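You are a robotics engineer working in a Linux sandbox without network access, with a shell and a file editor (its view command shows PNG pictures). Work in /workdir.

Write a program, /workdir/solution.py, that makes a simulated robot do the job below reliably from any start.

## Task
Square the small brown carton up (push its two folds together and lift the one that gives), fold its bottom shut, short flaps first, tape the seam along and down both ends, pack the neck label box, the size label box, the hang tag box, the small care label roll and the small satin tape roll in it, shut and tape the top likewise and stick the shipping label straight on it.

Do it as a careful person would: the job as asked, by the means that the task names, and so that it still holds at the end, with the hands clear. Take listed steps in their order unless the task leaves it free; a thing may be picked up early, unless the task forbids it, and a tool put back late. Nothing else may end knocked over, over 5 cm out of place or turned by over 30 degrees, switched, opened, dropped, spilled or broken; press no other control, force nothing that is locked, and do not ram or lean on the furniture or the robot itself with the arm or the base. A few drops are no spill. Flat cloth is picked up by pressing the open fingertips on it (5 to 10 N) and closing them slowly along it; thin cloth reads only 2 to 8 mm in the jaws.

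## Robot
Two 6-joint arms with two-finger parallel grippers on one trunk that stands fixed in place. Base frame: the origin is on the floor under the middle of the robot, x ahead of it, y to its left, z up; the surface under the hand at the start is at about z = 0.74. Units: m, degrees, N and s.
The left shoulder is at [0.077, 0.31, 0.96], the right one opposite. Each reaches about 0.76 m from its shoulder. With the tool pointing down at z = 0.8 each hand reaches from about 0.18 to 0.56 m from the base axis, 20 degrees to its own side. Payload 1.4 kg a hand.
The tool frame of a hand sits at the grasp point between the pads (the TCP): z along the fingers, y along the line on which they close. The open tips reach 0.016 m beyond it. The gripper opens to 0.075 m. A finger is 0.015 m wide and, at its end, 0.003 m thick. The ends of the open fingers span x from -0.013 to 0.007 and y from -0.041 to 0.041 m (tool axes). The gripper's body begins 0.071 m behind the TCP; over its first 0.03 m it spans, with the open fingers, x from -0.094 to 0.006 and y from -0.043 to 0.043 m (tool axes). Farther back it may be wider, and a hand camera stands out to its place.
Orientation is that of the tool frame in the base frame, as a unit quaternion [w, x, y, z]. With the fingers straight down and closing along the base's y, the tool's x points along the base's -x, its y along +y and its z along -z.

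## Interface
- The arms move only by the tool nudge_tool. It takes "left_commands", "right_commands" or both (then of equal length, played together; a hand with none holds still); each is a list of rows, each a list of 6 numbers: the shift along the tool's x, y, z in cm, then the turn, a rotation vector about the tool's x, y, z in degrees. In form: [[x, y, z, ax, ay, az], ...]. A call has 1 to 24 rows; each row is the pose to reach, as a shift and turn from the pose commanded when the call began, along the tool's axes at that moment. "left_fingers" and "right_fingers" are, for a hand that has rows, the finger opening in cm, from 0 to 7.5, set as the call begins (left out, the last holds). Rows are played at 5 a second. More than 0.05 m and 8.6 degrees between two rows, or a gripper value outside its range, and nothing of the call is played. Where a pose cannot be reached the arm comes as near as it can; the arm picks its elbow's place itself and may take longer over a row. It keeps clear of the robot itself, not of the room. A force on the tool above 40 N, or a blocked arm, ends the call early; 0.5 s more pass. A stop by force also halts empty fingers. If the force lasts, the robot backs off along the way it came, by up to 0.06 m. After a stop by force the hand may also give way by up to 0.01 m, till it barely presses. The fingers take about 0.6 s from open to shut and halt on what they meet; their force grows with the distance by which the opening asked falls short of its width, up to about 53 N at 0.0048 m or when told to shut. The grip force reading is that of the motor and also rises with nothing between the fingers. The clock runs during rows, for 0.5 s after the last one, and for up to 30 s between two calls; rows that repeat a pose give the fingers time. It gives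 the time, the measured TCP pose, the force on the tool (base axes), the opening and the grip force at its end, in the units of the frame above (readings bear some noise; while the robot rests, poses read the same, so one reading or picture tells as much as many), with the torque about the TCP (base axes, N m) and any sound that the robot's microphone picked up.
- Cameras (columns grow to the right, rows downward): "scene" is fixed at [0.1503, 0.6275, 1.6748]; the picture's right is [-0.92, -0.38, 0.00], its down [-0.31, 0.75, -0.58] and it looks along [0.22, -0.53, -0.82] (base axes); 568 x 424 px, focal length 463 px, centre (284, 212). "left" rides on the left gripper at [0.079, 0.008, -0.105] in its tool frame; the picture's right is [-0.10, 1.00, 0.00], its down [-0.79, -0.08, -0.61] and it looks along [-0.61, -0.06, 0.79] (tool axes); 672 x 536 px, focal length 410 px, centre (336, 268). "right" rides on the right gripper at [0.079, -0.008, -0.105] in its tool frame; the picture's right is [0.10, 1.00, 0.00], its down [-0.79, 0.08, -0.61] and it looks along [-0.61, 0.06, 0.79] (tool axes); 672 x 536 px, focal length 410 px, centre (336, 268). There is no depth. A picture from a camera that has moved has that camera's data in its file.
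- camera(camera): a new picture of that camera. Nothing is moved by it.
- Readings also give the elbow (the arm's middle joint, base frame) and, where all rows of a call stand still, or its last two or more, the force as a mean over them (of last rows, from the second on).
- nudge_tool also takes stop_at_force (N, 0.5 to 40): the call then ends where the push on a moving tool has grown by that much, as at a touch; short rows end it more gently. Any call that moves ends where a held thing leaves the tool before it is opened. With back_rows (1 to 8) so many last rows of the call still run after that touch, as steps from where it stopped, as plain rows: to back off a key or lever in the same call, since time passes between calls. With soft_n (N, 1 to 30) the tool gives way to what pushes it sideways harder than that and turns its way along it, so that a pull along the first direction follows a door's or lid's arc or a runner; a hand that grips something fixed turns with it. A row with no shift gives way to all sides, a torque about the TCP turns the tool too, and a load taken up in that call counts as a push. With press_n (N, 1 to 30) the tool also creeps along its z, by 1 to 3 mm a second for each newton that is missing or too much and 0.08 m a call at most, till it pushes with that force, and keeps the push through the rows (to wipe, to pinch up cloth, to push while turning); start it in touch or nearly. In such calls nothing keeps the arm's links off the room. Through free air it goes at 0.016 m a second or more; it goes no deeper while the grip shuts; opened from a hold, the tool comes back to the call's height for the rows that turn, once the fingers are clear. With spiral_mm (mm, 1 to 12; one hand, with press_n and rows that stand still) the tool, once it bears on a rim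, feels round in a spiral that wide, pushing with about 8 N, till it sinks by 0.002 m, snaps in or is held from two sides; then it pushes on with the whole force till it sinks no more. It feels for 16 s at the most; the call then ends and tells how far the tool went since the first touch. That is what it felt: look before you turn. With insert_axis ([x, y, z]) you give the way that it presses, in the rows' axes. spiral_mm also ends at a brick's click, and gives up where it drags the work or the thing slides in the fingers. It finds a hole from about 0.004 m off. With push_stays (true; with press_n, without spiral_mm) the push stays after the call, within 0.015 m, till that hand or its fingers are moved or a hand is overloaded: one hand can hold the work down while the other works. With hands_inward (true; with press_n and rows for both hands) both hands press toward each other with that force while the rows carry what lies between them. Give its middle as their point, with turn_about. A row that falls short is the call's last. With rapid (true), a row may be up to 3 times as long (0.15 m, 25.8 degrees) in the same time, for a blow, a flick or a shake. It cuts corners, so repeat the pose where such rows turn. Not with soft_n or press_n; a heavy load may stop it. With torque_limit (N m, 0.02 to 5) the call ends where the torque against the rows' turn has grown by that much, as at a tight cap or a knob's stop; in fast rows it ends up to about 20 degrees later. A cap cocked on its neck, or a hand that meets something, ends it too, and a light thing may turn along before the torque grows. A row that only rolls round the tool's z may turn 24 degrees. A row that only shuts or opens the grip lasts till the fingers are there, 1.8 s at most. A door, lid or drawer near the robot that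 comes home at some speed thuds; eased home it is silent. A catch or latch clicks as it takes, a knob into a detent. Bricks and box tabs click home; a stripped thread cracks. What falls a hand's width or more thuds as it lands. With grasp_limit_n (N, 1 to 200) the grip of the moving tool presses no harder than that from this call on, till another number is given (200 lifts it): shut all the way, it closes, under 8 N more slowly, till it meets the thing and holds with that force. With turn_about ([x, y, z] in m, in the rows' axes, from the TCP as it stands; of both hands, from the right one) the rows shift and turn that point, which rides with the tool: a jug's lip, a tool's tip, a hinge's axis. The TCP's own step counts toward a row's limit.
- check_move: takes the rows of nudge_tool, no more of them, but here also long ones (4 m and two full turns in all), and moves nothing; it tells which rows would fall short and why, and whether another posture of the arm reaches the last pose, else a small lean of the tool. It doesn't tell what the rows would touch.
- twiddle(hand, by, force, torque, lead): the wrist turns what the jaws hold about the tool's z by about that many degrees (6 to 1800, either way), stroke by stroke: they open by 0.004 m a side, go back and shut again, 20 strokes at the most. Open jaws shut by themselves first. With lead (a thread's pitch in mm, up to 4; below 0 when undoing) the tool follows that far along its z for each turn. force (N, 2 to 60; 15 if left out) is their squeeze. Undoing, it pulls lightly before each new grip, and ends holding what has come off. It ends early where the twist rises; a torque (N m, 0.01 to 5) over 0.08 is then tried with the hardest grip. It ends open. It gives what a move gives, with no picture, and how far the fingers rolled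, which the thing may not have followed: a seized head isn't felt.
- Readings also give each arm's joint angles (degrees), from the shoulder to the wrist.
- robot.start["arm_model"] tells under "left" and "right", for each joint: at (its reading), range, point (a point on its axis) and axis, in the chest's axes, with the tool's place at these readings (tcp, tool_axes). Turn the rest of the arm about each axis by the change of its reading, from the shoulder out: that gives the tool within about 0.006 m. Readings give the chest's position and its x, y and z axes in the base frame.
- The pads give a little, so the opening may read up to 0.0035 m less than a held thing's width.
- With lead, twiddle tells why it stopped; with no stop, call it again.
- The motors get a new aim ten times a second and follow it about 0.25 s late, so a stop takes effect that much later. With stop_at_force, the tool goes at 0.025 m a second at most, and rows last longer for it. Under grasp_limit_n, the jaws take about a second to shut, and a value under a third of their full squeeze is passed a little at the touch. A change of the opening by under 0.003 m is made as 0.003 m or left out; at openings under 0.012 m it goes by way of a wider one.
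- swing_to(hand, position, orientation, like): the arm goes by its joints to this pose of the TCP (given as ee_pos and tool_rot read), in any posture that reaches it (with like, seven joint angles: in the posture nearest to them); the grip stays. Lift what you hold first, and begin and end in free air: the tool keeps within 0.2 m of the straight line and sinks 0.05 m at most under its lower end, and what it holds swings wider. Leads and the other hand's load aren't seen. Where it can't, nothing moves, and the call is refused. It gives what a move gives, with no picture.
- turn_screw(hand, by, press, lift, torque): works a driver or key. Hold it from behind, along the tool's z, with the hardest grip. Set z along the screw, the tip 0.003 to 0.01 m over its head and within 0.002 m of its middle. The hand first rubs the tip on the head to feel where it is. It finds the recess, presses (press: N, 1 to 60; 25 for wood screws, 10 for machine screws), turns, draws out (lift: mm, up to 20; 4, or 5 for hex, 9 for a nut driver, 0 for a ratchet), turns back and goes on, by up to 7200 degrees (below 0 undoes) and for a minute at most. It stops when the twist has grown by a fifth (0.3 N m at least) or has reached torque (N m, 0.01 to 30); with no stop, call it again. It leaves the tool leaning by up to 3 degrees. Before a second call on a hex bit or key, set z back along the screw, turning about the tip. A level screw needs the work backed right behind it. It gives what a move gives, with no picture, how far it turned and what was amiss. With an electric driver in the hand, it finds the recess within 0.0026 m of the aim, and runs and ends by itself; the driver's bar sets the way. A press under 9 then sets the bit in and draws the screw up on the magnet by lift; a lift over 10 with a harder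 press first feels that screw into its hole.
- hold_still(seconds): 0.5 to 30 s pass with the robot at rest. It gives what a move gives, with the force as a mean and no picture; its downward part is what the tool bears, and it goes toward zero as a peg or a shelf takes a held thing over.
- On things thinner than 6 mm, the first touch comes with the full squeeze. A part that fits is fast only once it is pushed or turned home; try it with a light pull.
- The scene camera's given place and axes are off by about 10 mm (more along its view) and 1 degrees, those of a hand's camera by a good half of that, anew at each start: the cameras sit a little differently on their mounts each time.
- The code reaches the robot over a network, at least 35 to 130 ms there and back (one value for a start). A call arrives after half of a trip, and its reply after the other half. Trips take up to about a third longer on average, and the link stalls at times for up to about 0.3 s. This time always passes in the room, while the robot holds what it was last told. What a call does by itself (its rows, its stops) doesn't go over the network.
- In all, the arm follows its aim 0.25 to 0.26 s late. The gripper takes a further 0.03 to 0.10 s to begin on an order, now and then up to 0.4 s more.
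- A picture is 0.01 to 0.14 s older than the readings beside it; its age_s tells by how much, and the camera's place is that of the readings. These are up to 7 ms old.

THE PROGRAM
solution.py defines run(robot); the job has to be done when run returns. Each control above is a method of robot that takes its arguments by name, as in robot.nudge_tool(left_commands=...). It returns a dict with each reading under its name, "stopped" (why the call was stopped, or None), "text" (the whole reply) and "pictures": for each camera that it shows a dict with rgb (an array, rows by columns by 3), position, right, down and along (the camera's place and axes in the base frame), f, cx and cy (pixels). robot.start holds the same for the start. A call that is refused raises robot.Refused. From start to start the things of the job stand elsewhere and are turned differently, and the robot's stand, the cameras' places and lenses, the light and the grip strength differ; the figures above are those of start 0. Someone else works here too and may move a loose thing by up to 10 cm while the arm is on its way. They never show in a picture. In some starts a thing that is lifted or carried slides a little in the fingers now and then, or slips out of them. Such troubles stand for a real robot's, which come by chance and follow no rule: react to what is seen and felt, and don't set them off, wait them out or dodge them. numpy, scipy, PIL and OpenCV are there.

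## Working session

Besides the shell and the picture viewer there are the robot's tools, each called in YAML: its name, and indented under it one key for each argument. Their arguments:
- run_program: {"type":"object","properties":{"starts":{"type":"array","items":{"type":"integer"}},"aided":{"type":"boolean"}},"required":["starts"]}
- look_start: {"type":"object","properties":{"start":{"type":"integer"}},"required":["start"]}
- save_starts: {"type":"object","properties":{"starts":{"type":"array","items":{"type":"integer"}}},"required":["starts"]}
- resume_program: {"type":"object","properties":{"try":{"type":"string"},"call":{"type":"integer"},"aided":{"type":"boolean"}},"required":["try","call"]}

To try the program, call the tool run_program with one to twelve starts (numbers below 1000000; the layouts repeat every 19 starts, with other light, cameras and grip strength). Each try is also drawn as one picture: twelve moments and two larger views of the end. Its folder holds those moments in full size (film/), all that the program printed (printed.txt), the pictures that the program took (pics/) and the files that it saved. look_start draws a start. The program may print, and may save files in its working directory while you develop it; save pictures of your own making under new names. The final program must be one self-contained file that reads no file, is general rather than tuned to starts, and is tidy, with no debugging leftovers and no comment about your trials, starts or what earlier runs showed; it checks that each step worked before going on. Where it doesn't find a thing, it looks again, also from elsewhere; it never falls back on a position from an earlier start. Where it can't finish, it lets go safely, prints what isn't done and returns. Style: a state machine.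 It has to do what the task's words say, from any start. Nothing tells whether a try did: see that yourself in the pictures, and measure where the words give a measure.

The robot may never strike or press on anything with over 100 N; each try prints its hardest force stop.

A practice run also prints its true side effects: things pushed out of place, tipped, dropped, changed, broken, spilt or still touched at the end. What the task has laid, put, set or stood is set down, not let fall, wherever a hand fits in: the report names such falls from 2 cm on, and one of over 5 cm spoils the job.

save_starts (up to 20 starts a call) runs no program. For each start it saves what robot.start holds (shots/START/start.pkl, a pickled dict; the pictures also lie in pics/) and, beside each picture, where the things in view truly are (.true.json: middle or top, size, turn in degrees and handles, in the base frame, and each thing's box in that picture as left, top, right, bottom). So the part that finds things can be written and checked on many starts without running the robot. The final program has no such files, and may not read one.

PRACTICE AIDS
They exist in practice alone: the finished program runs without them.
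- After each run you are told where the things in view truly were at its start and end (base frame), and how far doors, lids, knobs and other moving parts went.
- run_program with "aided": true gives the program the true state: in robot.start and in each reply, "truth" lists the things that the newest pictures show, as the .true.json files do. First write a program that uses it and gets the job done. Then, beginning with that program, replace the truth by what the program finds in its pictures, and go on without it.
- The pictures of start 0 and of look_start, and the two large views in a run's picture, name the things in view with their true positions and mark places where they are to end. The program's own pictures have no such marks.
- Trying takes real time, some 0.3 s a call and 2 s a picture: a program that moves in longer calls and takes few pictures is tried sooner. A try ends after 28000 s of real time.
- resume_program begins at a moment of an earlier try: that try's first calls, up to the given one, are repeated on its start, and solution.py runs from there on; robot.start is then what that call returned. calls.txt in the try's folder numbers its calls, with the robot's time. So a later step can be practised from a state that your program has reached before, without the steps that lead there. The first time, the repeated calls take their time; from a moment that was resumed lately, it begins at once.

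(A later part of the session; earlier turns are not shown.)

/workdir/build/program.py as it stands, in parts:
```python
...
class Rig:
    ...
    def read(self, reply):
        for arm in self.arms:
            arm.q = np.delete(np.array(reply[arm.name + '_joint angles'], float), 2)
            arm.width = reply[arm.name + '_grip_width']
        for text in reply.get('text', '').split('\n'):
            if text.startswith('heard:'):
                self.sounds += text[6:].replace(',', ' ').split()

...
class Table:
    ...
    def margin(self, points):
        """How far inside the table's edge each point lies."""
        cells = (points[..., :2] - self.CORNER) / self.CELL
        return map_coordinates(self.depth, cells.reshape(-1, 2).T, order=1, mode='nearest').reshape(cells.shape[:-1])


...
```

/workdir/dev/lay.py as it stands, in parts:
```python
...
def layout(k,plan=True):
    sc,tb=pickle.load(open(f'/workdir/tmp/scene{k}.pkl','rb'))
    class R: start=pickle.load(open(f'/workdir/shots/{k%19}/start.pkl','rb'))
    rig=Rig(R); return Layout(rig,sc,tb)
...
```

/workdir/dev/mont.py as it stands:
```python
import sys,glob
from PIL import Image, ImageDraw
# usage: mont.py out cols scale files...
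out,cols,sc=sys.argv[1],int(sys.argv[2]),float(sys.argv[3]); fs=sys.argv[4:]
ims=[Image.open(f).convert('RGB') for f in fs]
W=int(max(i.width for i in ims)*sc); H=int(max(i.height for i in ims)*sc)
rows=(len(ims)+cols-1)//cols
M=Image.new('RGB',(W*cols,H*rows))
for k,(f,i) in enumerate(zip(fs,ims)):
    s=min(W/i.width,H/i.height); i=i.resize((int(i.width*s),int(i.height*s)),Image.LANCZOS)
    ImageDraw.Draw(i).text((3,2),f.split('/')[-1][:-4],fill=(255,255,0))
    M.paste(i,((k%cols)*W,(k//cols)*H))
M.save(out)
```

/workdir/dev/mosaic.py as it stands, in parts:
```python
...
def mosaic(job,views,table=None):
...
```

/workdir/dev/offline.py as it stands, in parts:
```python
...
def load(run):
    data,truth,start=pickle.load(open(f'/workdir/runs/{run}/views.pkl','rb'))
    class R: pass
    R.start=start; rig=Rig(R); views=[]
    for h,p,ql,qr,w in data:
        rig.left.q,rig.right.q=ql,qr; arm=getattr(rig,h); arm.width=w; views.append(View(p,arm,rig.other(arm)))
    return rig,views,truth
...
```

```bash
cd /workdir; cat src/h_eyes.py; cat dev/mosaic.py; cat tmp/tab1.py
```

```text
# ------------------------------------------------------------------------------------------ finding things

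PLACE = {'x': 0.015, 'y': 0.015, 'yaw': 6}
HINT, MATCH, SURE = 0.3, 0.55, 0.75
UNSEEN = [block((0.17, -0.9, TABLE), (1.1, 0.9, 0.87)), block((0.62, -0.9, TABLE), (1.1, 0.9, 1.1))]
SURVEY = (((0.36, 0.36), (0.36, -0.47)), ((0.6, 0.32), (0.62, -0.36)), ((0.42, 0.1), (0.62, -0.08)))
OUTSKIRTS = ((0.45, -0.62), (0.2, -0.62), (0.0, -0.65), (0.7, -0.55), (0.38, -0.2), (0.3, 0.52), (0.55, 0.52),
             (0.25, 0.15), (0.72, 0.1))


def find(thing, views, spreads, others):
    """Searches whole pictures for a thing; its best fit and how well that matches."""
    evidence = [Evidence(view, thing, others) for view in views]
    marks = [apply(inverse(pose(rot_z(thing.yaw), (thing.x, thing.y, 0))), mark) for mark in thing.marks()]
    points = np.vstack(marks)
    middle, size = (points.min(0) + points.max(0)) / 2, np.ptp(points[:, :2], axis=0).max()
    parts = [mark.mean(0) for mark in marks] if len(marks) < 3 else [middle]

    def guess(point, yaw, part=middle):
        return thing.placed((*(point - rot_z(yaw) @ part)[:2], yaw))

    def promise(point):
        near = sorted(evidence, key=lambda item: -item.amount(point, size / 2))[:3]
        guesses = [guess(point, yaw, part) for yaw in thing.turns(point) for part in parts]
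        covers = [sum(item.overlap(each.marks()) for item in near) for each in guesses]
        order = np.argsort(covers)[::-1]
        area = sum(item.view.cover(guesses[order[0]].marks()).sum() for item in near)
        return max(covers) / (1 + area), [guesses[k] for k in order[:4]], near

    spreads = thing.unknowns({**spreads, 'x': size / 6, 'y': size / 6, 'yaw': 15})
    patches = [(abs(math.log(count / (1 + item.view.cover(guess(point, 0).marks()).sum()))), point)
               for item in evidence for point, count in item.view.blobs(item.score > 0, middle[2])]
    spots, best = [], (thing, 0.0)
    for misfit, point in sorted(patches, key=lambda patch: patch[0]):
        if misfit < 1.5 and len(spots) < 30 and all(math.dist(point, spot) > size / 3 for spot in spots):
            spots.append(point)
    for _, guesses, near in sorted(map(promise, spots), key=lambda lead: -lead[0])[:4]:
        rough = max((search(each, near, spreads) for each in guesses), key=lambda result: result[1])[0]
        best = max(best, refine(rough, near, spreads), key=lambda result: result[1])
        if best[1] > SURE:
            break
    return best


class Table:
    """Where the table top is, from the pixels that show it and those that show the floor beside it."""
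    CORNER, CELL = vec(-0.2, -0.85), 0.01

    def __init__(self, views):
        cells = np.stack(np.meshgrid(np.arange(102), np.arange(155), 0, indexing='ij'), -1)[:, :, 0]
        cells = cells * self.CELL + (*self.CORNER, TABLE)
        top, floor = (sum(lookup(view.has(colour), view.pixels(cells)).astype(int) for view in views)
                      for colour in (Colour.TABLE, Colour.FLOOR))
        mask = cv2.morphologyEx((top > 3 * floor).astype(np.uint8), cv2.MORPH_OPEN, disc(2))
        _, labels, stats, _ = cv2.connectedComponentsWithStats(mask)
        areas = stats[1:, 4]
        if not len(areas) or areas.max() < 500:
            raise Setback('the table was not seen')
        large = np.isin(labels, 1 + np.flatnonzero(areas > areas.max() / 4)).astype(np.uint8)
        inside = cv2.fillConvexPoly(np.zeros_like(mask), cv2.convexHull(cv2.findNonZero(large)), 1)
        inside[cv2.morphologyEx((floor > top).astype(np.uint8), cv2.MORPH_OPEN, disc(2)) > 0] = 0
        within, without = (cv2.distanceTransform(part, cv2.DIST_L2, 5) for part in (inside, 1 - inside))
        self.depth = (within - without) * self.CELL

    def margin(self, points):
        """How far inside the table's edge each point lies."""
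        cells = (points[..., :2] - self.CORNER) / self.CELL
        return map_coordinates(self.depth, cells.reshape(-1, 2).T, order=1, mode='nearest').reshape(cells.shape[:-1])


def patch(x, y):
    return lattice([block((x - 0.15, y - 0.15, TABLE), (x + 0.15, y + 0.15, TABLE))], 0.075)


class Eyes:
    """Takes the hand cameras to where they see things, and keeps the scene up to date."""

    def __init__(self, rig, scene):
        self.rig, self.scene = rig, scene

    def shoot(self, subjects, boxes, distances=(0.42, 0.56), elevations=(50, 88), earlier=(), side=EZ):
        """A picture by each arm of the points given for it, rather from one side and not as the earlier ones."""
        goals = {}
        for arm, points in subjects.items():
            other = self.rig.other(arm)
            Q, cameras, shown = viewpoints(arm, points, distances, elevations, boxes,
                                           Body(other, goals[other], OPEN) if other in goals else at_rest(other))
            novelty = np.min([np.linalg.norm(cameras[:, :3, 3] - view.camera[:3, 3], axis=1) for view in earlier]
                             + [np.full(len(Q), 0.15)], axis=0)
            merit = 4 * shown + 8 * novelty - cameras[:, :3, 2] @ side - np.abs(Q - arm.aim).max(1) / 150
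            if len(Q):
                goals[arm] = Q[np.argmax(merit)]
        if goals:
            self.rig.travel(goals, boxes, grip=OPEN, rest=1)
        return [self.rig.photograph(arm) for arm in goals]

    def survey(self):
        """Calibrates the arms against the flat carton, finds every thing and gives the table."""
        self.scene.clear()
        views = [view for spots in SURVEY
                 for view in self.shoot({arm: patch(*spot) for arm, spot in zip(self.rig.arms, spots)}, UNSEEN)]
        blank = self.rough_blank(views)
        for arm in self.rig.arms:
            views += self.walk_round(arm, blank)
        self.scene.note(calibrate(self.rig.arms, views, blank))
        board, quality = find(Board(0, 0, 0), views, {}, self.scene.values())
        if quality > HINT:
            self.scene.note(board)
        plainest_first = sorted(GOODS, key=lambda good: isinstance(good, PrintedRoll))
        for thing in (Gun(0.45, -0.5, 0), Label(0.6, -0.3, 0), *plainest_first):
            self.seek(thing, views, self.rig.arms, UNSEEN)
        label = self.scene['shipping label']
        self.scene.note(label.placed(self.scene.note(self.feeder_under(label, views)).place))
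        return Table(views)

    @staticmethod
    def feeder_under(label, views):
        """The feeder is at that end of the label where the pictures show least else than its dark colour."""
        def doubt(feeder):
            pixels = [view.flags[view.cover(feeder.solids()) & ~view.cover(label.solids(), 3) & view.clear]
                      for view in views]
            return np.mean(np.concatenate(pixels) != int(feeder.colour))

        return min((Feeder(label.x, label.y, wrap(label.yaw + turn)) for turn in (0, 180)), key=doubt)

    @staticmethod
    def rough_blank(views):
        """The flat carton is by far the largest patch of card."""
        patches = [(size * math.dist(point, view.camera[:3, 3]) ** 2, point) for view in views
                   for point, size in view.blobs(view.has(Colour.CARD), TABLE)]
        if not patches:
            raise Setback('the flat carton was not found')
        point = max(patches, key=lambda each: each[0])[1]
        evidence = [Evidence(view, Carton(0, 0, 0)) for view in views]
        guesses = [Carton(*(point + rot_z(yaw) @ EY * WIDTH / 2)[:2], yaw) for yaw in range(-50, 51, 25)]
        return max((search(guess, evidence, {'x': 0.04, 'y': 0.04, 'yaw': 15}) for guess in guesses),
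                   key=lambda result: result[1])[0]

    def walk_round(self, arm, blank):
        """Pictures of the flat carton from postures as unlike each other as can be."""
        other = self.rig.other(arm)
        self.rig.travel({other: other.rest}, UNSEEN)
        points = np.array([blank.at(0, y, z) for y in np.linspace(-0.185, 0.185, 6) for z in (-0.127, 0.127)])
        Q, _, shown = viewpoints(arm, points, (0.27, 0.48), (38, 88), UNSEEN, at_rest(other))
        if not len(Q):
            raise Setback('the flat carton cannot be looked at')
        Q, chosen, views = Q[shown >= min(0.7, np.percentile(shown, 80))], [arm.aim], []
        for _ in range(8):
            unlike = np.linalg.norm((Q[:, None] - np.array(chosen)) * (1.5, 1.5, 1, 1, 1.5, 0.6), axis=2).min(1)
            chosen.append(Q[np.argmax(unlike)])
        while len(chosen) > 1:
            nearest = 1 + np.argmin(np.abs(np.array(chosen[1:]) - arm.aim).max(1))
            self.rig.travel({arm: chosen.pop(nearest)}, UNSEEN, rest=1)
            views.append(self.rig.photograph(arm))
        return views

    def seek(self, thing, views, arms, boxes):
        """Finds a thing in the pictures at hand, or else looks over the table for it, adding to them."""
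        def nearest(spot):
            return min(arms, key=lambda arm: math.dist(arm.root[:2], spot))

        spots = sorted([*OUTSKIRTS, *sum(SURVEY, ())], key=lambda spot: math.dist(spot, thing.place[:2]))
        new, others = views, self.scene.others(thing)
        while True:
            found, quality = find(thing, new, {}, others) if new else (None, 0.0)
            if HINT < quality < SURE:
                closer = self.inspect(found, [nearest(found.place[:2])], boxes, earlier=views)
                found, quality = find(thing, closer, {}, others)
                views += closer
            if quality > MATCH:
                return self.scene.note(found)
            if not spots:
                raise Setback(f'the {thing.name} was not found')
            spot = spots.pop(0)
            new = self.shoot({nearest(spot): patch(*spot)}, boxes + self.scene.boxes(), (0.36, 0.56), earlier=views)
            views += new

    def inspect(self, thing, arms, boxes, further=0.0, earlier=()):
        """Pictures of a thing from as near as shows the whole of it."""
        points = thing.points()[::3 if isinstance(thing, Carton) else 1]
        size = np.ptp(points, axis=0).max()
        distances = (0.17 + 0.45 * size + further, 0.3 + 0.6 * size + further)
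        return self.shoot(dict.fromkeys(arms, points), boxes + self.scene.boxes(), distances, (40, 80), earlier)

    def match(self, states, views, spreads):
        """The thing as the pictures show it, starting from the states that it may be in; or None."""
        others, best = self.scene.others(states[0]), (None, MATCH)
        for fitting, state in itertools.product((fit, find), states):
            found, quality = fitting(state, views, state.unknowns(spreads), others)
            if quality > best[1]:
                best = replace(found, yaw=state.yaw + wrap(found.yaw - state.yaw, state.period)), quality
            if best[1] > SURE or (best[0] and state is states[-1]):
                return self.scene.note(best[0])
        return None

    def sight(self, thing, arms, otherwise=(), **spreads):
        """A thing that is expected in that state, or else in others, or None; spreads name what may differ."""
        views = []
        self.scene.note(thing)
        for further in (0.0, 0.08):
            views += self.inspect(thing, arms, [], further, views)
            found = views and self.match([thing, *otherwise], views, {**PLACE, **spreads})
            if found:
                return found
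        return None

    def look(self, thing, arms, otherwise=(), **spreads):
        """Like sight, but a thing that is not where it was is searched for."""
        found = self.sight(thing, arms, otherwise, **spreads)
        if not found and isinstance(thing, Carton):
            raise Setback('the carton does not look as it should')
        return found or self.seek(thing, [], arms, [])

    def glance(self, thing, arm):
        """A last look from where the hand hovers, in case the thing has been moved meanwhile; None if unsure."""
        spreads = thing.unknowns({**PLACE, 'base': 0.003})
        found, quality = fit(thing, [self.rig.photograph(arm)], spreads, self.scene.others(thing))
        if quality < SURE:
            return None
        self.scene.note(replace(found, base=TABLE))
        return found

    def taped(self, points, aside, normal, tint, arm):
        """Whether the points on the carton are by tint redder than the card aside, or glint; None if unseen."""
        for view in self.shoot({arm: points}, self.scene.boxes(), (0.2, 0.36), (20, 85), side=3 * unit(normal + EZ)):
            beside = np.vstack([points + aside, points - aside])
            facing = unit(view.camera[:3, 3] - points.mean(0)) @ normal > 0.2
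            if facing and min(view.shows(points), view.shows(beside)) > 0.4:
                red, green, blue = np.log(view.colours(points) / np.median(view.colours(beside), axis=0)).T
                return bool(np.mean((red - green > tint) | (blue > 0.25)) > 0.8)
        return None
"python dev/mosaic.py RUN.. : top-down mosaics at table height with the table outline"
import sys; sys.path.insert(0,'/workdir/dev')
from st import *
S=400
def px(p): return np.c_[(0.95-np.atleast_2d(p)[:,1])*S,(1.15-np.atleast_2d(p)[:,0])*S]
def survey(run):
    job=state(run,1); d=min(glob.glob(f'/workdir/runs/{run}*'),key=len)
    return job,views_of(job,pickle.load(open(d+'/survey.pkl','rb')))
def mosaic(job,views,table=None):
    r,c=np.mgrid[0:int(1.45*S),0:int(1.95*S)]; P=np.stack([1.15-r/S,.95-c/S,0*r+TABLE],-1)
    ims=[]
    for v in views:
        p=v.pixels(P); ok=lookup(v.clear,p)&(((P-v.camera[:3,3])@v.camera[:3,2])>.05); im=cv2.remap(v.rgb,p[...,0].astype('f4'),p[...,1].astype('f4'),1).astype('f4'); im[~ok]=np.nan; ims.append(im)
    import warnings; warnings.simplefilter('ignore')
    im=np.nan_to_num(np.nanmedian(ims,0)).astype('u1').copy()
    m=((table or job.rig.table).margin(P)>0).astype('u1'); cv2.drawContours(im,cv2.findContours(m,cv2.RETR_LIST,1)[0],-1,(255,255,0),1)
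    for t in job.scene.values():
        for s in t.solids(): cv2.polylines(im,[cv2.convexHull(px(s).astype('i4'))],True,(255,0,255),1)
    for x in np.arange(-.2,1.11,.2):
        for y in np.arange(-.8,.81,.2): cv2.circle(im,tuple(px((x,y))[0].astype(int).tolist()),2,(255,255,255),-1)
    return im
if __name__=='__main__':
    ims=[]
    for a in sys.argv[1:]:
        im=mosaic(*survey(a.replace('_','_start'))); cv2.putText(im,a,(5,20),0,.7,(255,255,0),2); ims.append(cv2.resize(im,None,fx=.66,fy=.66,interpolation=3))
    ims+=[ims[0]*0]*(-len(ims)%3)
    cv2.imwrite('/workdir/tmp/m.png',np.vstack([np.hstack(ims[i:i+3]) for i in range(0,len(ims),3)])[...,::-1])
import sys; sys.path.insert(0,'/workdir/dev')
from mosaic import *
runs='090_0 090_1 077_2 080_3 090_4 080_5 090_6 090_7 090_8 090_9 090_10 080_11 077_12 077_13 080_14 076_15 072_16 077_17 076_18 077_1 072_1'.split()
out={}
cells = np.stack(np.meshgrid(np.arange(160), np.arange(200), 0, indexing='ij'), -1)[:, :, 0]*.01+(-.4,-1,TABLE)
for r in runs:
    job,views=survey(r.replace('_','_start'))
    def count(colour): return sum(lookup(v.has(colour), v.pixels(cells))*(((cells-v.camera[:3,3])@v.camera[:3,2])>.05) for v in views)
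    out[r]=(count(Colour.TABLE),count(Colour.FLOOR),mosaic(job,views),dict(job.scene))
pickle.dump(out,open('tmp/tab.pkl','wb'))
ims=[]
for r,(t,f,_,_) in out.items():
    im=np.dstack([np.clip(t*60,0,255),np.clip(f*60,0,255),0*t]).astype('u1')[::-1,::-1].copy(); cv2.putText(im,r,(2,12),0,.4,(255,255,255),1); ims.append(im)
cv2.imwrite('tmp/m.png',np.vstack([np.hstack(ims[i:i+7]) for i in range(0,21,7)]))
```

```bash
cd /workdir; sed -i 's/(table or job.rig.table)/(table or job.layout.table)/' dev/mosaic.py; time python tmp/tab1.py; cat src/c_planning.py src/d_rig.py
```

```text
# ---------------------------------------------------------------------------------------- moving in free air

FIXTURES = [block((-0.2, -0.9, 0.64), (1.1, 0.9, TABLE)), *TRUNK]
JOINT_REACH = rad(vec(0.45, 0.45, 0.35, 0.25, 0.22, 0.1))


class Body:
    """An arm in some postures: where it truly is, and where the robot's controller reckons it to be.

    The controller knows nothing of the calibration, and goes by the commands, which lead by the pushes.
    """

    def __init__(self, arm, Q, width=None, held=None, pushes=None):
        Q = np.atleast_2d(Q)
        self.arm, self.width, self.true = arm, width, arm.balls(Q, width, held)
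        self.commands = Q if pushes is None else np.array([arm.lead(q, 0, push) for q, push in zip(Q, pushes)])
        self.reckoned = arm.cover(self.commands, width)

    def gap_to(self, other):
        return np.minimum(ball_gaps(*self.true, *other.true), ball_gaps(*self.reckoned, *other.reckoned))

    def gaps(self, boxes, other):
        return np.c_[box_gaps(*self.true, boxes), self.arm.own_gap(self.commands, self.width), self.gap_to(other)]


def at_rest(arm):
    return Body(arm, arm.aim, pushes=[arm.push])


@dataclass
class Reach:
    """Some poses that an arm must take in a step, and the gap that it should then keep to things."""
    arm: Arm
    poses: list
    width: float = 0.0
    held: object = None
    gap: float = 0.015

    def clearance(self, boxes):
        Q = self.arm.postures(self.poses)[0]
        return min(box_gaps(*self.arm.balls(Q, self.width, self.held), TRUNK + boxes).min() / self.gap,
                   self.arm.own_gap(Q, self.width).min() / 0.012)

    def ease(self, boxes):
        """1 if the arm has room to spare in its joints and to the boxes, below 0 if it cannot take the poses."""
        room = self.arm.room(self.poses) / 6
        return room if room < 0 else min(1.0, room, self.clearance(boxes))

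    def points(self):
        centres, radii = self.arm.balls(self.arm.postures(self.poses)[0], self.width, self.held)
        return (centres[:, :, None] + radii[:, None, None] * SPHERE).reshape(-1, 3)


def easiest(options, merit, cost=lambda option: 0.0):
    """The option whose merit, which is 1 at most, exceeds its cost by most; and that merit."""
    best, record = None, -np.inf
    for option in sorted(options, key=cost):
        if 1 - cost(option) <= record:
            break
        value = merit(option) - cost(option)
        if value > record:
            best, record = option, value
    return best, record + cost(best)


def finely(way, step=0.012):
    out = [way[0]]
    for a, b in zip(way, way[1:]):
        out += steps(a, b, np.abs(b - a).max() * step / (np.linalg.norm((b - a) * JOINT_REACH) + 1e-9) + 1e-9)
    return np.array(out)


class Planner:
    """Finds a way in joint space that keeps off the boxes and the other arm, by two random trees.

    If a table is given, what the hand holds is kept over it.
    """

    def __init__(self, arm, end, width, boxes, other, margin, table):
        self.arm, self.start, self.end, self.width, self.boxes, self.other = arm, arm.aim, end, width, boxes, other
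        self.table = table if arm.held is not None else None
        self.margins = margin * np.r_[1, [0.6] * len(TRUNK), [1] * len(boxes[len(FIXTURES):]), 0.6, 1, 1]
        self.end_gaps, self.end_centres = self.gaps(np.array([self.start, end]))
        self.random = np.random.default_rng(1)

    def gaps(self, Q):
        body = Body(self.arm, Q, self.width)
        inside = np.ones(len(Q))
        if self.table:
            held = body.true[0][:, len(hand_balls(0.0)):][:, :len(self.arm.held)]
            inside = self.table.margin(held.mean(1)) / 2
        return np.c_[body.gaps(self.boxes, self.other), inside], body.true[0]

    def free(self, a, b):
        """The full margin is asked for only as the way gets clear of its two ends."""
        gaps, centres = self.gaps(finely([a, b]))
        away = np.linalg.norm(centres[:, None] - self.end_centres, axis=3).max(2)
        allowed = (self.end_gaps - 0.003 + 8 * self.margins * away[:, :, None]).min(1)
        return np.all(gaps >= np.minimum(self.margins, allowed))

    def grow(self, tree, q, limit):
        nodes, parents = tree
        i = int(np.argmin(np.linalg.norm((np.array(nodes) - q) * JOINT_REACH, axis=1)))
        for _ in range(limit):
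            length = np.linalg.norm((q - nodes[i]) * JOINT_REACH)
            new = q if length < 0.06 else nodes[i] + (q - nodes[i]) * 0.06 / length
            if not self.free(nodes[i], new):
                return False
            nodes.append(new)
            parents.append(i)
            i = len(nodes) - 1
            if new is q:
                break
        return True

    def way(self):
        if self.free(self.start, self.end):
            return [self.start, self.end]
        spread = vec(35, 45, 45, 50, 45, 60)
        low = np.maximum(JOINT_LOW + vec(3, 3, 26, 3, 3, 3), np.minimum(self.start, self.end) - spread)
        high = np.minimum(JOINT_HIGH - 3, np.maximum(self.start, self.end) + spread)
        trees = [([self.start], [-1]), ([self.end], [-1])]
        for k in range(1200):
            one, other = trees[k % 2], trees[1 - k % 2]
            if self.grow(one, self.random.uniform(low, high), 2) and self.grow(other, one[0][-1], 99):
                return self.shortened(self.branch(trees[0])[::-1] + self.branch(trees[1])[1:])
        return None

    @staticmethod
    def branch(tree):
        i, out = len(tree[0]) - 1, []
        while i >= 0:
            out.append(tree[0][i])
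            i = tree[1][i]
        return out

    def shortened(self, way):
        for _ in range(40):
            i, j = sorted(self.random.uniform(0, len(way) - 1, 2))
            if int(i) < int(j):
                a, b = (way[int(t)] + (way[int(t) + 1] - way[int(t)]) * (t % 1) for t in (i, j))
                if self.free(a, b):
                    way = way[:int(i) + 1] + [a, b] + way[int(j) + 1:]
        return way


def paced(arm, way):
    """Joint rows along a way, as far apart as a row allows and slower at the end."""
    Q = finely(way, 0.004)
    R, p = arm.chain(Q)[:2]
    turns = deg(np.arccos(np.clip((np.einsum('nij,nij->n', R[1:], R[:-1]) - 1) / 2, -1, 1)))
    strides = np.max([np.linalg.norm(np.diff(p, axis=0), axis=1) / 0.042, turns / 7.6,
                      np.abs(np.diff(Q, axis=0)).max(1) / 9], 0)
    t = np.r_[0, np.cumsum(strides + 1e-9)]
    count = math.ceil(t[-1] + 0.6)
    times = np.minimum(np.arange(1, count + 1) / (count - 0.6), 1) * t[-1]
    return list(np.column_stack([np.interp(times, t, Q[:, j]) for j in range(6)]))


def padded(rows, count):
    return list(rows) + [rows[-1]] * (count - len(rows))


# --------------------------------------------------------------------------------------------- the robot

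class Rig:
    """Both arms and their cameras behind one interface."""

    def __init__(self, robot):
        self.robot = robot
        self.arms = self.left, self.right = Arm('left'), Arm('right')
        self.sounds, self.table = [], None
        self.read(robot.start)
        for arm in self.arms:
            picture = robot.start['pictures'][arm.name]
            arm.command, arm.aim = arm.nominal(arm.q), arm.q
            arm.lens, arm.focal = inverse(arm.command) @ camera_pose(picture), picture['f']

    def other(self, arm):
        return self.right if arm is self.left else self.left

    def read(self, reply):
        for arm in self.arms:
            arm.q = np.delete(np.array(reply[arm.name + '_joint angles'], float), 2)
            arm.width = reply[arm.name + '_grip_width']
        for text in reply.get('text', '').split('\n'):
            if text.startswith('heard:'):
                self.sounds += text[6:].replace(',', ' ').split()

    def call(self, control, **arguments):
        try:
            reply = getattr(self.robot, control)(**arguments)
        except self.robot.Refused as refusal:
            raise Setback(f'the robot refused a move ({refusal})') from None
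        if control != 'camera':
            self.read(reply)
        return reply

    def synchronise(self, arm, rise=0.0):
        """Rows count from the commanded pose, which cannot be read; an absolute move makes it known."""
        arm.push = np.zeros(6)
        target = raised(arm.nominal(arm.q), rise)
        x, y, z, w = Rotation.from_matrix(target[:3, :3]).as_quat()
        try:
            self.call('swing_to', hand=arm.name, position=target[:3, 3].tolist(),
                      orientation=[float(v) for v in (w, x, y, z)])
        except Setback:
            target = arm.nominal(arm.q)
        arm.command, arm.aim, arm.heading = target, arm.q, np.zeros(6)

    def wait(self, seconds):
        self.call('hold_still', seconds=seconds)

    def play(self, *motions, **options):
        """Plays the motions together; the shorter ones hold their last row."""
        count = max(len(motion.rows) for motion in motions)
        tracks = [self.track(motion, count) for motion in motions]
        rows = []
        for k in range(count):
            pairs = [(track[k], track[k + 1]) for track in tracks]
            size = max(np.max(np.divide(apart(a[0], b[0]), (0.049, 8.5))) for a, b in pairs)
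            rows += [[(blend(a[0], b[0], t), *b[1:]) for a, b in pairs] for t in steps(0, 1, 1 / max(size, 1))]
        grips = {m.arm.name + '_fingers': 100.0 * m.grip for m in motions if m.grip is not None}
        for first in range(0, len(rows), 24):
            part, commands = rows[first:first + 24], {}
            for i, motion in enumerate(motions):
                moves = [inverse(motion.arm.command) @ row[i][0] for row in part]
                commands[motion.arm.name + '_commands'] = [
                    np.r_[100 * T[:3, 3], rotvec(T[:3, :3])].tolist() for T in moves]
            reply = self.call('nudge_tool', **commands, **(grips if first == 0 else {}), **options)
            for motion, state in zip(motions, part[-1]):
                motion.arm.command, motion.arm.aim, motion.arm.heading, motion.arm.push = state
            if reply['stopped'] or 'out of reach' in reply['text']:
                for arm in self.arms:
                    self.synchronise(arm)
                    arm.wariness += 0.003 * (f'{arm.name} hand out of reach' in reply['text']
                                             and "robot's body" in reply['text'])
                raise Setback(f"a move was stopped ({reply['stopped'] or 'out of reach'})")

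    @staticmethod
    def track(motion, count):
        """Command, aim, heading and push of an arm before the motion and after each of its rows."""
        arm = motion.arm
        if isinstance(motion.push, list):
            pushes = [np.r_[push, ZERO][:6] for push in padded(motion.push, count)]
        else:
            last = arm.push if motion.push is None else np.r_[motion.push, ZERO][:6]
            pushes = np.linspace(arm.push, last, count + 1)[1:]
        track = [(arm.command, arm.aim, arm.heading, arm.push)]
        for q, push in zip(padded(motion.rows, count), pushes):
            heading = np.clip(track[-1][2] + (q - track[-1][1]) / 0.08, -1, 1)
            track.append((arm.nominal(arm.lead(q, heading, push)), q, heading, push))
        return track

    def travel(self, goals, boxes, grip=None, rest=0):
        """Takes one or both arms through free air to tool poses or postures."""
        goals = {arm: goal if np.ndim(goal) == 1 else arm.joints(goal)[0] for arm, goal in goals.items()}
        widths = {arm: max(arm.width, grip or 0) if arm in goals else arm.width for arm in self.arms}
        cares = ((0.025, self.table), (0.015, self.table), (0.006, None))
        for care, order in itertools.product(cares, itertools.permutations(goals)):
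            rows = self.ways(order, goals, widths, FIXTURES + boxes, care)
            if rows:
                self.play(*(Motion(arm, padded(Q, len(Q) + rest), [ZERO], grip) for arm, Q in rows.items()))
                return
        raise Setback('no free way was found')

    def ways(self, order, goals, widths, boxes, care):
        """Plans the arms one after the other, then starts the second as early as is safe."""
        bodies, rows = {arm: at_rest(arm) for arm in self.arms}, {}
        for arm in order:
            other = self.other(arm)
            bodies[arm] = Body(arm, goals[arm], widths[arm])
            if other in goals and not rows and bodies[arm].gap_to(bodies[other]) < 0.02:
                return None
            way = Planner(arm, goals[arm], widths[arm], boxes, bodies[other], *care).way()
            if way is None:
                return None
            rows[arm] = paced(arm, way)
        if len(order) == 1:
            return rows
        first, second = order
        for delay in range(0, len(rows[first]) + 3, 2):
            late = [second.aim] * delay + rows[second]
            count = max(len(rows[first]), len(late))
            both = {first: padded(rows[first], count), second: padded(late, count)}
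            gaps = Body(first, both[first], widths[first]).gap_to(Body(second, both[second], widths[second]))
            if gaps.min() >= min(0.04, gaps[0] - 0.003, gaps[-1] - 0.003):
                break
        return both

    def photograph(self, arm):
        """A picture is older than its readings, so it counts only once the arm has come to rest."""
        for _ in range(4):
            picture = self.call('camera', camera=arm.name)['pictures'][arm.name]
            view = View(picture, arm, self.other(arm))
            if np.all(np.less(apart(view.lens, arm.lens), (0.002, 0.35))):
                break
            self.wait(0.5)
        return viewTraceback (most recent call last):
  File "/workdir/tmp/tab1.py", line 9, in <module>
    out[r]=(count(Colour.TABLE),count(Colour.FLOOR),mosaic(job,views),dict(job.scene))
                                                    ~~~~~~^^^^^^^^^^^
  File "/workdir/dev/mosaic.py", line 16, in mosaic
    m=((table or job.layout.table).margin(P)>0).astype('u1'); cv2.drawContours(im,cv2.findContours(m,cv2.RETR_LIST,1)[0],-1,(255,255,0),1)
                 ^^^^^^^^^^^^^^^^
AttributeError: 'NoneType' object has no attribute 'table'

real	0m42.298s
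user	0m40.578s
sys	0m2.641s
```

```bash
cd /workdir; python - <<'E'
import re
s=open('dev/mosaic.py').read()
s=s.replace("    m=((table or job.layout.table).margin(P)>0).astype('u1'); cv2.drawContours(im,cv2.findContours(m,cv2.RETR_LIST,1)[0],-1,(255,255,0),1)\n","    if table: m=(table.margin(P)>0).astype('u1'); cv2.drawContours(im,cv2.findContours(m,cv2.RETR_LIST,1)[0],-1,(255,255,0),1)\n")
open('dev/mosaic.py','w').write(s)
E
time python tmp/tab1.py; cat src/f_vision.py
```

```text
# ------------------------------------------------------------------------------------------------ pictures

COLUMNS, ROWS, BODY_ROW = 672, 536, 390
FINGER = np.array([(x, y, z) for z, back, thick in ((17, -3, 3), (-20, -37, 12), (-50, -90, 28), (-66, -96, 28))
                   for x in (back, 6) for y in (0, thick)]) / 1000


def classify(rgb):
    """Colour flags for each pixel, from its tint and brightness against those of the blue table."""
    red, green, blue = np.log(cv2.GaussianBlur(rgb, (0, 0), 1.0).astype(np.float32) + 8).transpose(2, 0, 1)
    warm, leafy, light = red - blue + 0.3, green - (red + blue) / 2, (red + green + blue) / 3 - 4.9
    table = (np.abs(warm + 0.09) < 0.21) & (np.abs(leafy) < 0.1) & (light > -0.5)
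    pale = warm + light / 4
    if table.mean() > 0.04:
        pale -= np.median(pale[table])
        warm, leafy, light = (a - np.clip(np.median(a[table]), -most, most)
                              for a, most in ((warm, 0.05), (leafy, 0.03), (light, 0.3)))
    grey, yellow = np.abs(leafy) < 0.08, (warm > 0.7) & (leafy > 0.3 * warm - 0.13)
    masks = {Colour.FLOOR: (leafy > 0.11) & (warm > leafy - 0.3) & (warm < 0.45),
             Colour.TABLE: grey & (warm > -0.28) & (warm < 0.19) & (light > -0.62),
             Colour.CARD: (warm > 0.44) & (warm < 0.92) & (leafy > -0.08) & (leafy < 0.16),
             Colour.TAPE: (warm >= 0.92) & (leafy > -0.2) & ~yellow,
             Colour.RED: (warm > 0.8) & (leafy <= -0.2),
             Colour.PINK: (warm > 0.15) & (warm <= 0.8) & (leafy < -0.14),
             Colour.GREEN: (leafy > 0.3) & (warm < leafy - 0.3),
             Colour.YELLOW: yellow & (leafy > 0.16),
             Colour.BLUE: (warm < -0.36) & (leafy < -0.04),
             Colour.WHITE: grey & (pale > 0.17) & (warm <= 0.44) & (light > -0.2),
             Colour.DARK: grey & (warm > -0.2) & (warm <= 0.44) & (light <= -0.62)}
    masks[Colour.GREEN] = joined(masks[Colour.GREEN], masks[Colour.FLOOR])
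    masks[Colour.FLOOR] &= ~masks[Colour.GREEN]
    return sum(mask * np.uint16(colour) for colour, mask in masks.items())


def joined(sure, doubtful):
    """A mask with the doubtful pixels, such as those of a sheen, that form one patch with a good deal of it."""
    labels = cv2.connectedComponents((sure | doubtful).astype(np.uint8))[1]
    counts = np.bincount(labels.ravel())
    return sure | (np.bincount(labels.ravel(), sure.ravel()) > 0.25 * counts)[labels]


def disc(radius):
    return cv2.getStructuringElement(cv2.MORPH_ELLIPSE, (2 * radius + 1,) * 2)


def camera_pose(picture):
    return pose(axes(vec(*picture['along']), vec(*picture['right'])), picture['position'])


def project(camera, focal, points):
    """Pixels of points; the camera may be a stack of poses."""
    local = (points - camera[..., None, :3, 3]) @ camera[..., :3, :3]
    return local[..., :2] / np.maximum(local[..., 2:], 0.02) * focal + (COLUMNS / 2, ROWS / 2)


def silhouette(outlines, scale=1.0):
    """The mask that the hulls of some sets of pixels cover."""
    mask = np.zeros((round(ROWS * scale), round(COLUMNS * scale)), np.uint8)
    for pixels in outlines:
        points = np.clip((pixels + 0.5) * scale - 0.5, -4000, 4000) * 16
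        cv2.fillConvexPoly(mask, cv2.convexHull(points.astype(np.int32)), 1, shift=4)
    return mask


def lookup(image, pixels):
    """The image at the given pixels, and zero outside it."""
    columns, rows = np.rint(pixels[..., 0]).astype(int), np.rint(pixels[..., 1]).astype(int)
    inside = (columns >= 0) & (columns < COLUMNS) & (rows >= 0) & (rows < ROWS)
    return image[rows * inside, columns * inside] * inside


def hand_mask(arm, width):
    """The pixels that the hand's own fingers and body may cover."""
    fingers = [project(arm.lens @ arm.mount, arm.focal, (FINGER + EY * width / 2) * (1, side, 1)) for side in (1, -1)]
    mask = cv2.dilate(silhouette(fingers), disc(10 if arm.calibrated else 22))
    mask[BODY_ROW:] = 1
    return mask


class View:
    """A picture from a hand camera, with the postures of both arms when it was taken."""

    def __init__(self, picture, arm, other):
        self.arm, self.q, self.width = arm, arm.q, arm.width
        self.other = other.balls(other.q)
        self.rgb, self.focal = np.ascontiguousarray(picture['rgb']), picture['f']
        self.lens = inverse(arm.nominal(arm.q)) @ camera_pose(picture)
        self.flags = classify(self.rgb)
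        self.place()

    def place(self):
        """Sets the camera's pose by the arm's calibration, and which pixels are clear of both arms."""
        self.camera = self.arm.tool(self.q) @ self.lens @ self.arm.mount
        centres, radii = self.other[0][0], self.other[1]
        ahead = unit(centres - self.camera[:3, 3]) @ self.camera[:3, 2] > 0.45
        balls = centres[ahead, None] + (radii[ahead, None, None] + 0.01) * SPHERE
        self.clear = (hand_mask(self.arm, self.width) | silhouette(self.pixels(balls))) == 0

    def pixels(self, points):
        return project(self.camera, self.focal, points)

    def ground(self, pixels, height):
        """Where the rays through pixels meet a level plane."""
        pixels = np.asarray(pixels, float)
        rays = np.concatenate([(pixels - (COLUMNS / 2, ROWS / 2)) / self.focal, np.ones_like(pixels[..., :1])], -1)
        rays = rays @ self.camera[:3, :3].T
        return self.camera[:3, 3] + rays * (height - self.camera[2, 3]) / np.minimum(rays[..., 2:], -0.05)

    def has(self, colour):
        return ((self.flags & int(colour)) > 0) & self.clear

    def cover(self, solids, margin=0):
        mask = silhouette([self.pixels(solid) for solid in solids])
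        return (cv2.dilate(mask, disc(margin)) if margin else mask) > 0

    def shows(self, points):
        return lookup(self.clear, self.pixels(points)).mean()

    def colours(self, points):
        """The colours of those of the points that it shows."""
        pixels = self.pixels(points)
        columns, rows = np.rint(pixels[lookup(self.clear, pixels)]).astype(int).T
        return cv2.blur(self.rgb, (3, 3))[rows, columns] + 8.0

    def blobs(self, mask, height):
        """The middle of each patch of a mask, as if it lay at that height, and its size in pixels."""
        mask = cv2.morphologyEx(mask.astype(np.uint8), cv2.MORPH_OPEN, disc(1))
        _, _, stats, middles = cv2.connectedComponentsWithStats(mask)
        for size, middle in zip(stats[1:, 4], middles[1:]):
            point = self.ground(middle, height)
            if size > 40 and -0.15 < point[0] < 1.0 and abs(point[1]) < 0.8:
                yield point, size


def gun_shift(before, after):
    """By how many rows the tape gun has moved between two pictures from the hand that holds it."""
    colours = before.flags & int(Colour.RED | Colour.TAPE)
    return abs(max(range(-120, 121, 4), key=lambda rows: np.count_nonzero(np.roll(after.flags, rows, 0) & colours)))


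def viewpoints(arm, points, distances, elevations, boxes, other):
    """Many postures from which the arm's camera looks at the points, and the share of them that each shows."""
    others, other_radii = other.true
    random, count = np.random.default_rng(2), 15000
    target = (points.min(0) + points.max(0)) / 2
    bearing, elevation = random.uniform(0, 360, count), random.uniform(*elevations, count)
    sight = np.column_stack([cos(bearing) * cos(elevation), sin(bearing) * cos(elevation), -sin(elevation)])
    side = unit(np.cross(sight, random.normal(size=(count, 3))))
    aimed = np.stack([side, np.cross(sight, side), sight], 2)
    cameras = np.tile(np.eye(4), (count, 1, 1))
    cameras[:, :3, :3] = aimed @ turned(np.outer(random.uniform(-23, -8, count), EX))
    cameras[:, :3, 3] = target - sight * random.uniform(*distances, count)[:, None]
    Q, room = arm.postures(cameras @ inverse(arm.lens @ arm.mount))
    usual = (room > 5) & (np.abs(Q[:, 0] - 15) < 60) & (Q[:, 1] > -30)
    Q, cameras = Q[usual][:500], cameras[usual][:500]
    gaps = Body(arm, Q, OPEN).gaps(FIXTURES + boxes, other)
    free = (gaps.min(1) > 0.03) & (gaps[:, -1] > 0.04)
    Q, cameras = Q[free], cameras[free]
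    shown = lookup(hand_mask(arm, OPEN) == 0, project(cameras, arm.focal, points))
    rays = points - cameras[:, None, :3, 3]
    for centre, radius in zip(others[0, ::3], other_radii[::3]):
        offsets = centre - cameras[:, None, :3, 3]
        t = np.clip((offsets * rays).sum(-1) / (rays ** 2).sum(-1), 0, 1)
        shown &= np.linalg.norm(offsets - t[..., None] * rays, axis=-1) > radius + 0.012
    return Q, cameras, shown.mean(1)
real	0m47.214s
user	0m45.589s
sys	0m2.628s
```

View /workdir/tmp/m.png

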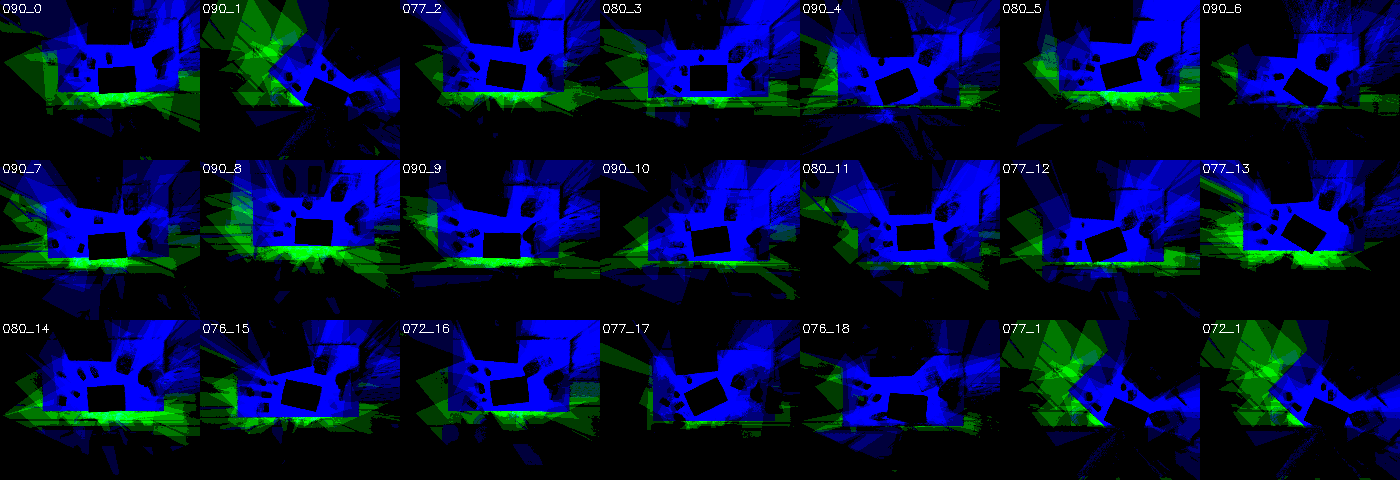

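```bash
cd /workdir; python - <<'E'
import pickle,cv2,numpy as np
o=pickle.load(open('tmp/tab.pkl','rb')) if False else None
E
ls shots/1 shots/1/pics; python dev/mont.py tmp/m.png 2 1.2 shots/1/pics/000_scene.png shots/6/pics/000_scene.png shots/9/pics/000_scene.png shots/17/pics/000_scene.png
```

```text
shots/1:
pics
start.pkl

shots/1/pics:
000_left.json
000_left.png
000_left.true.json
000_right.json
000_right.png
000_right.true.json
000_scene.json
000_scene.png
000_scene.true.json
```

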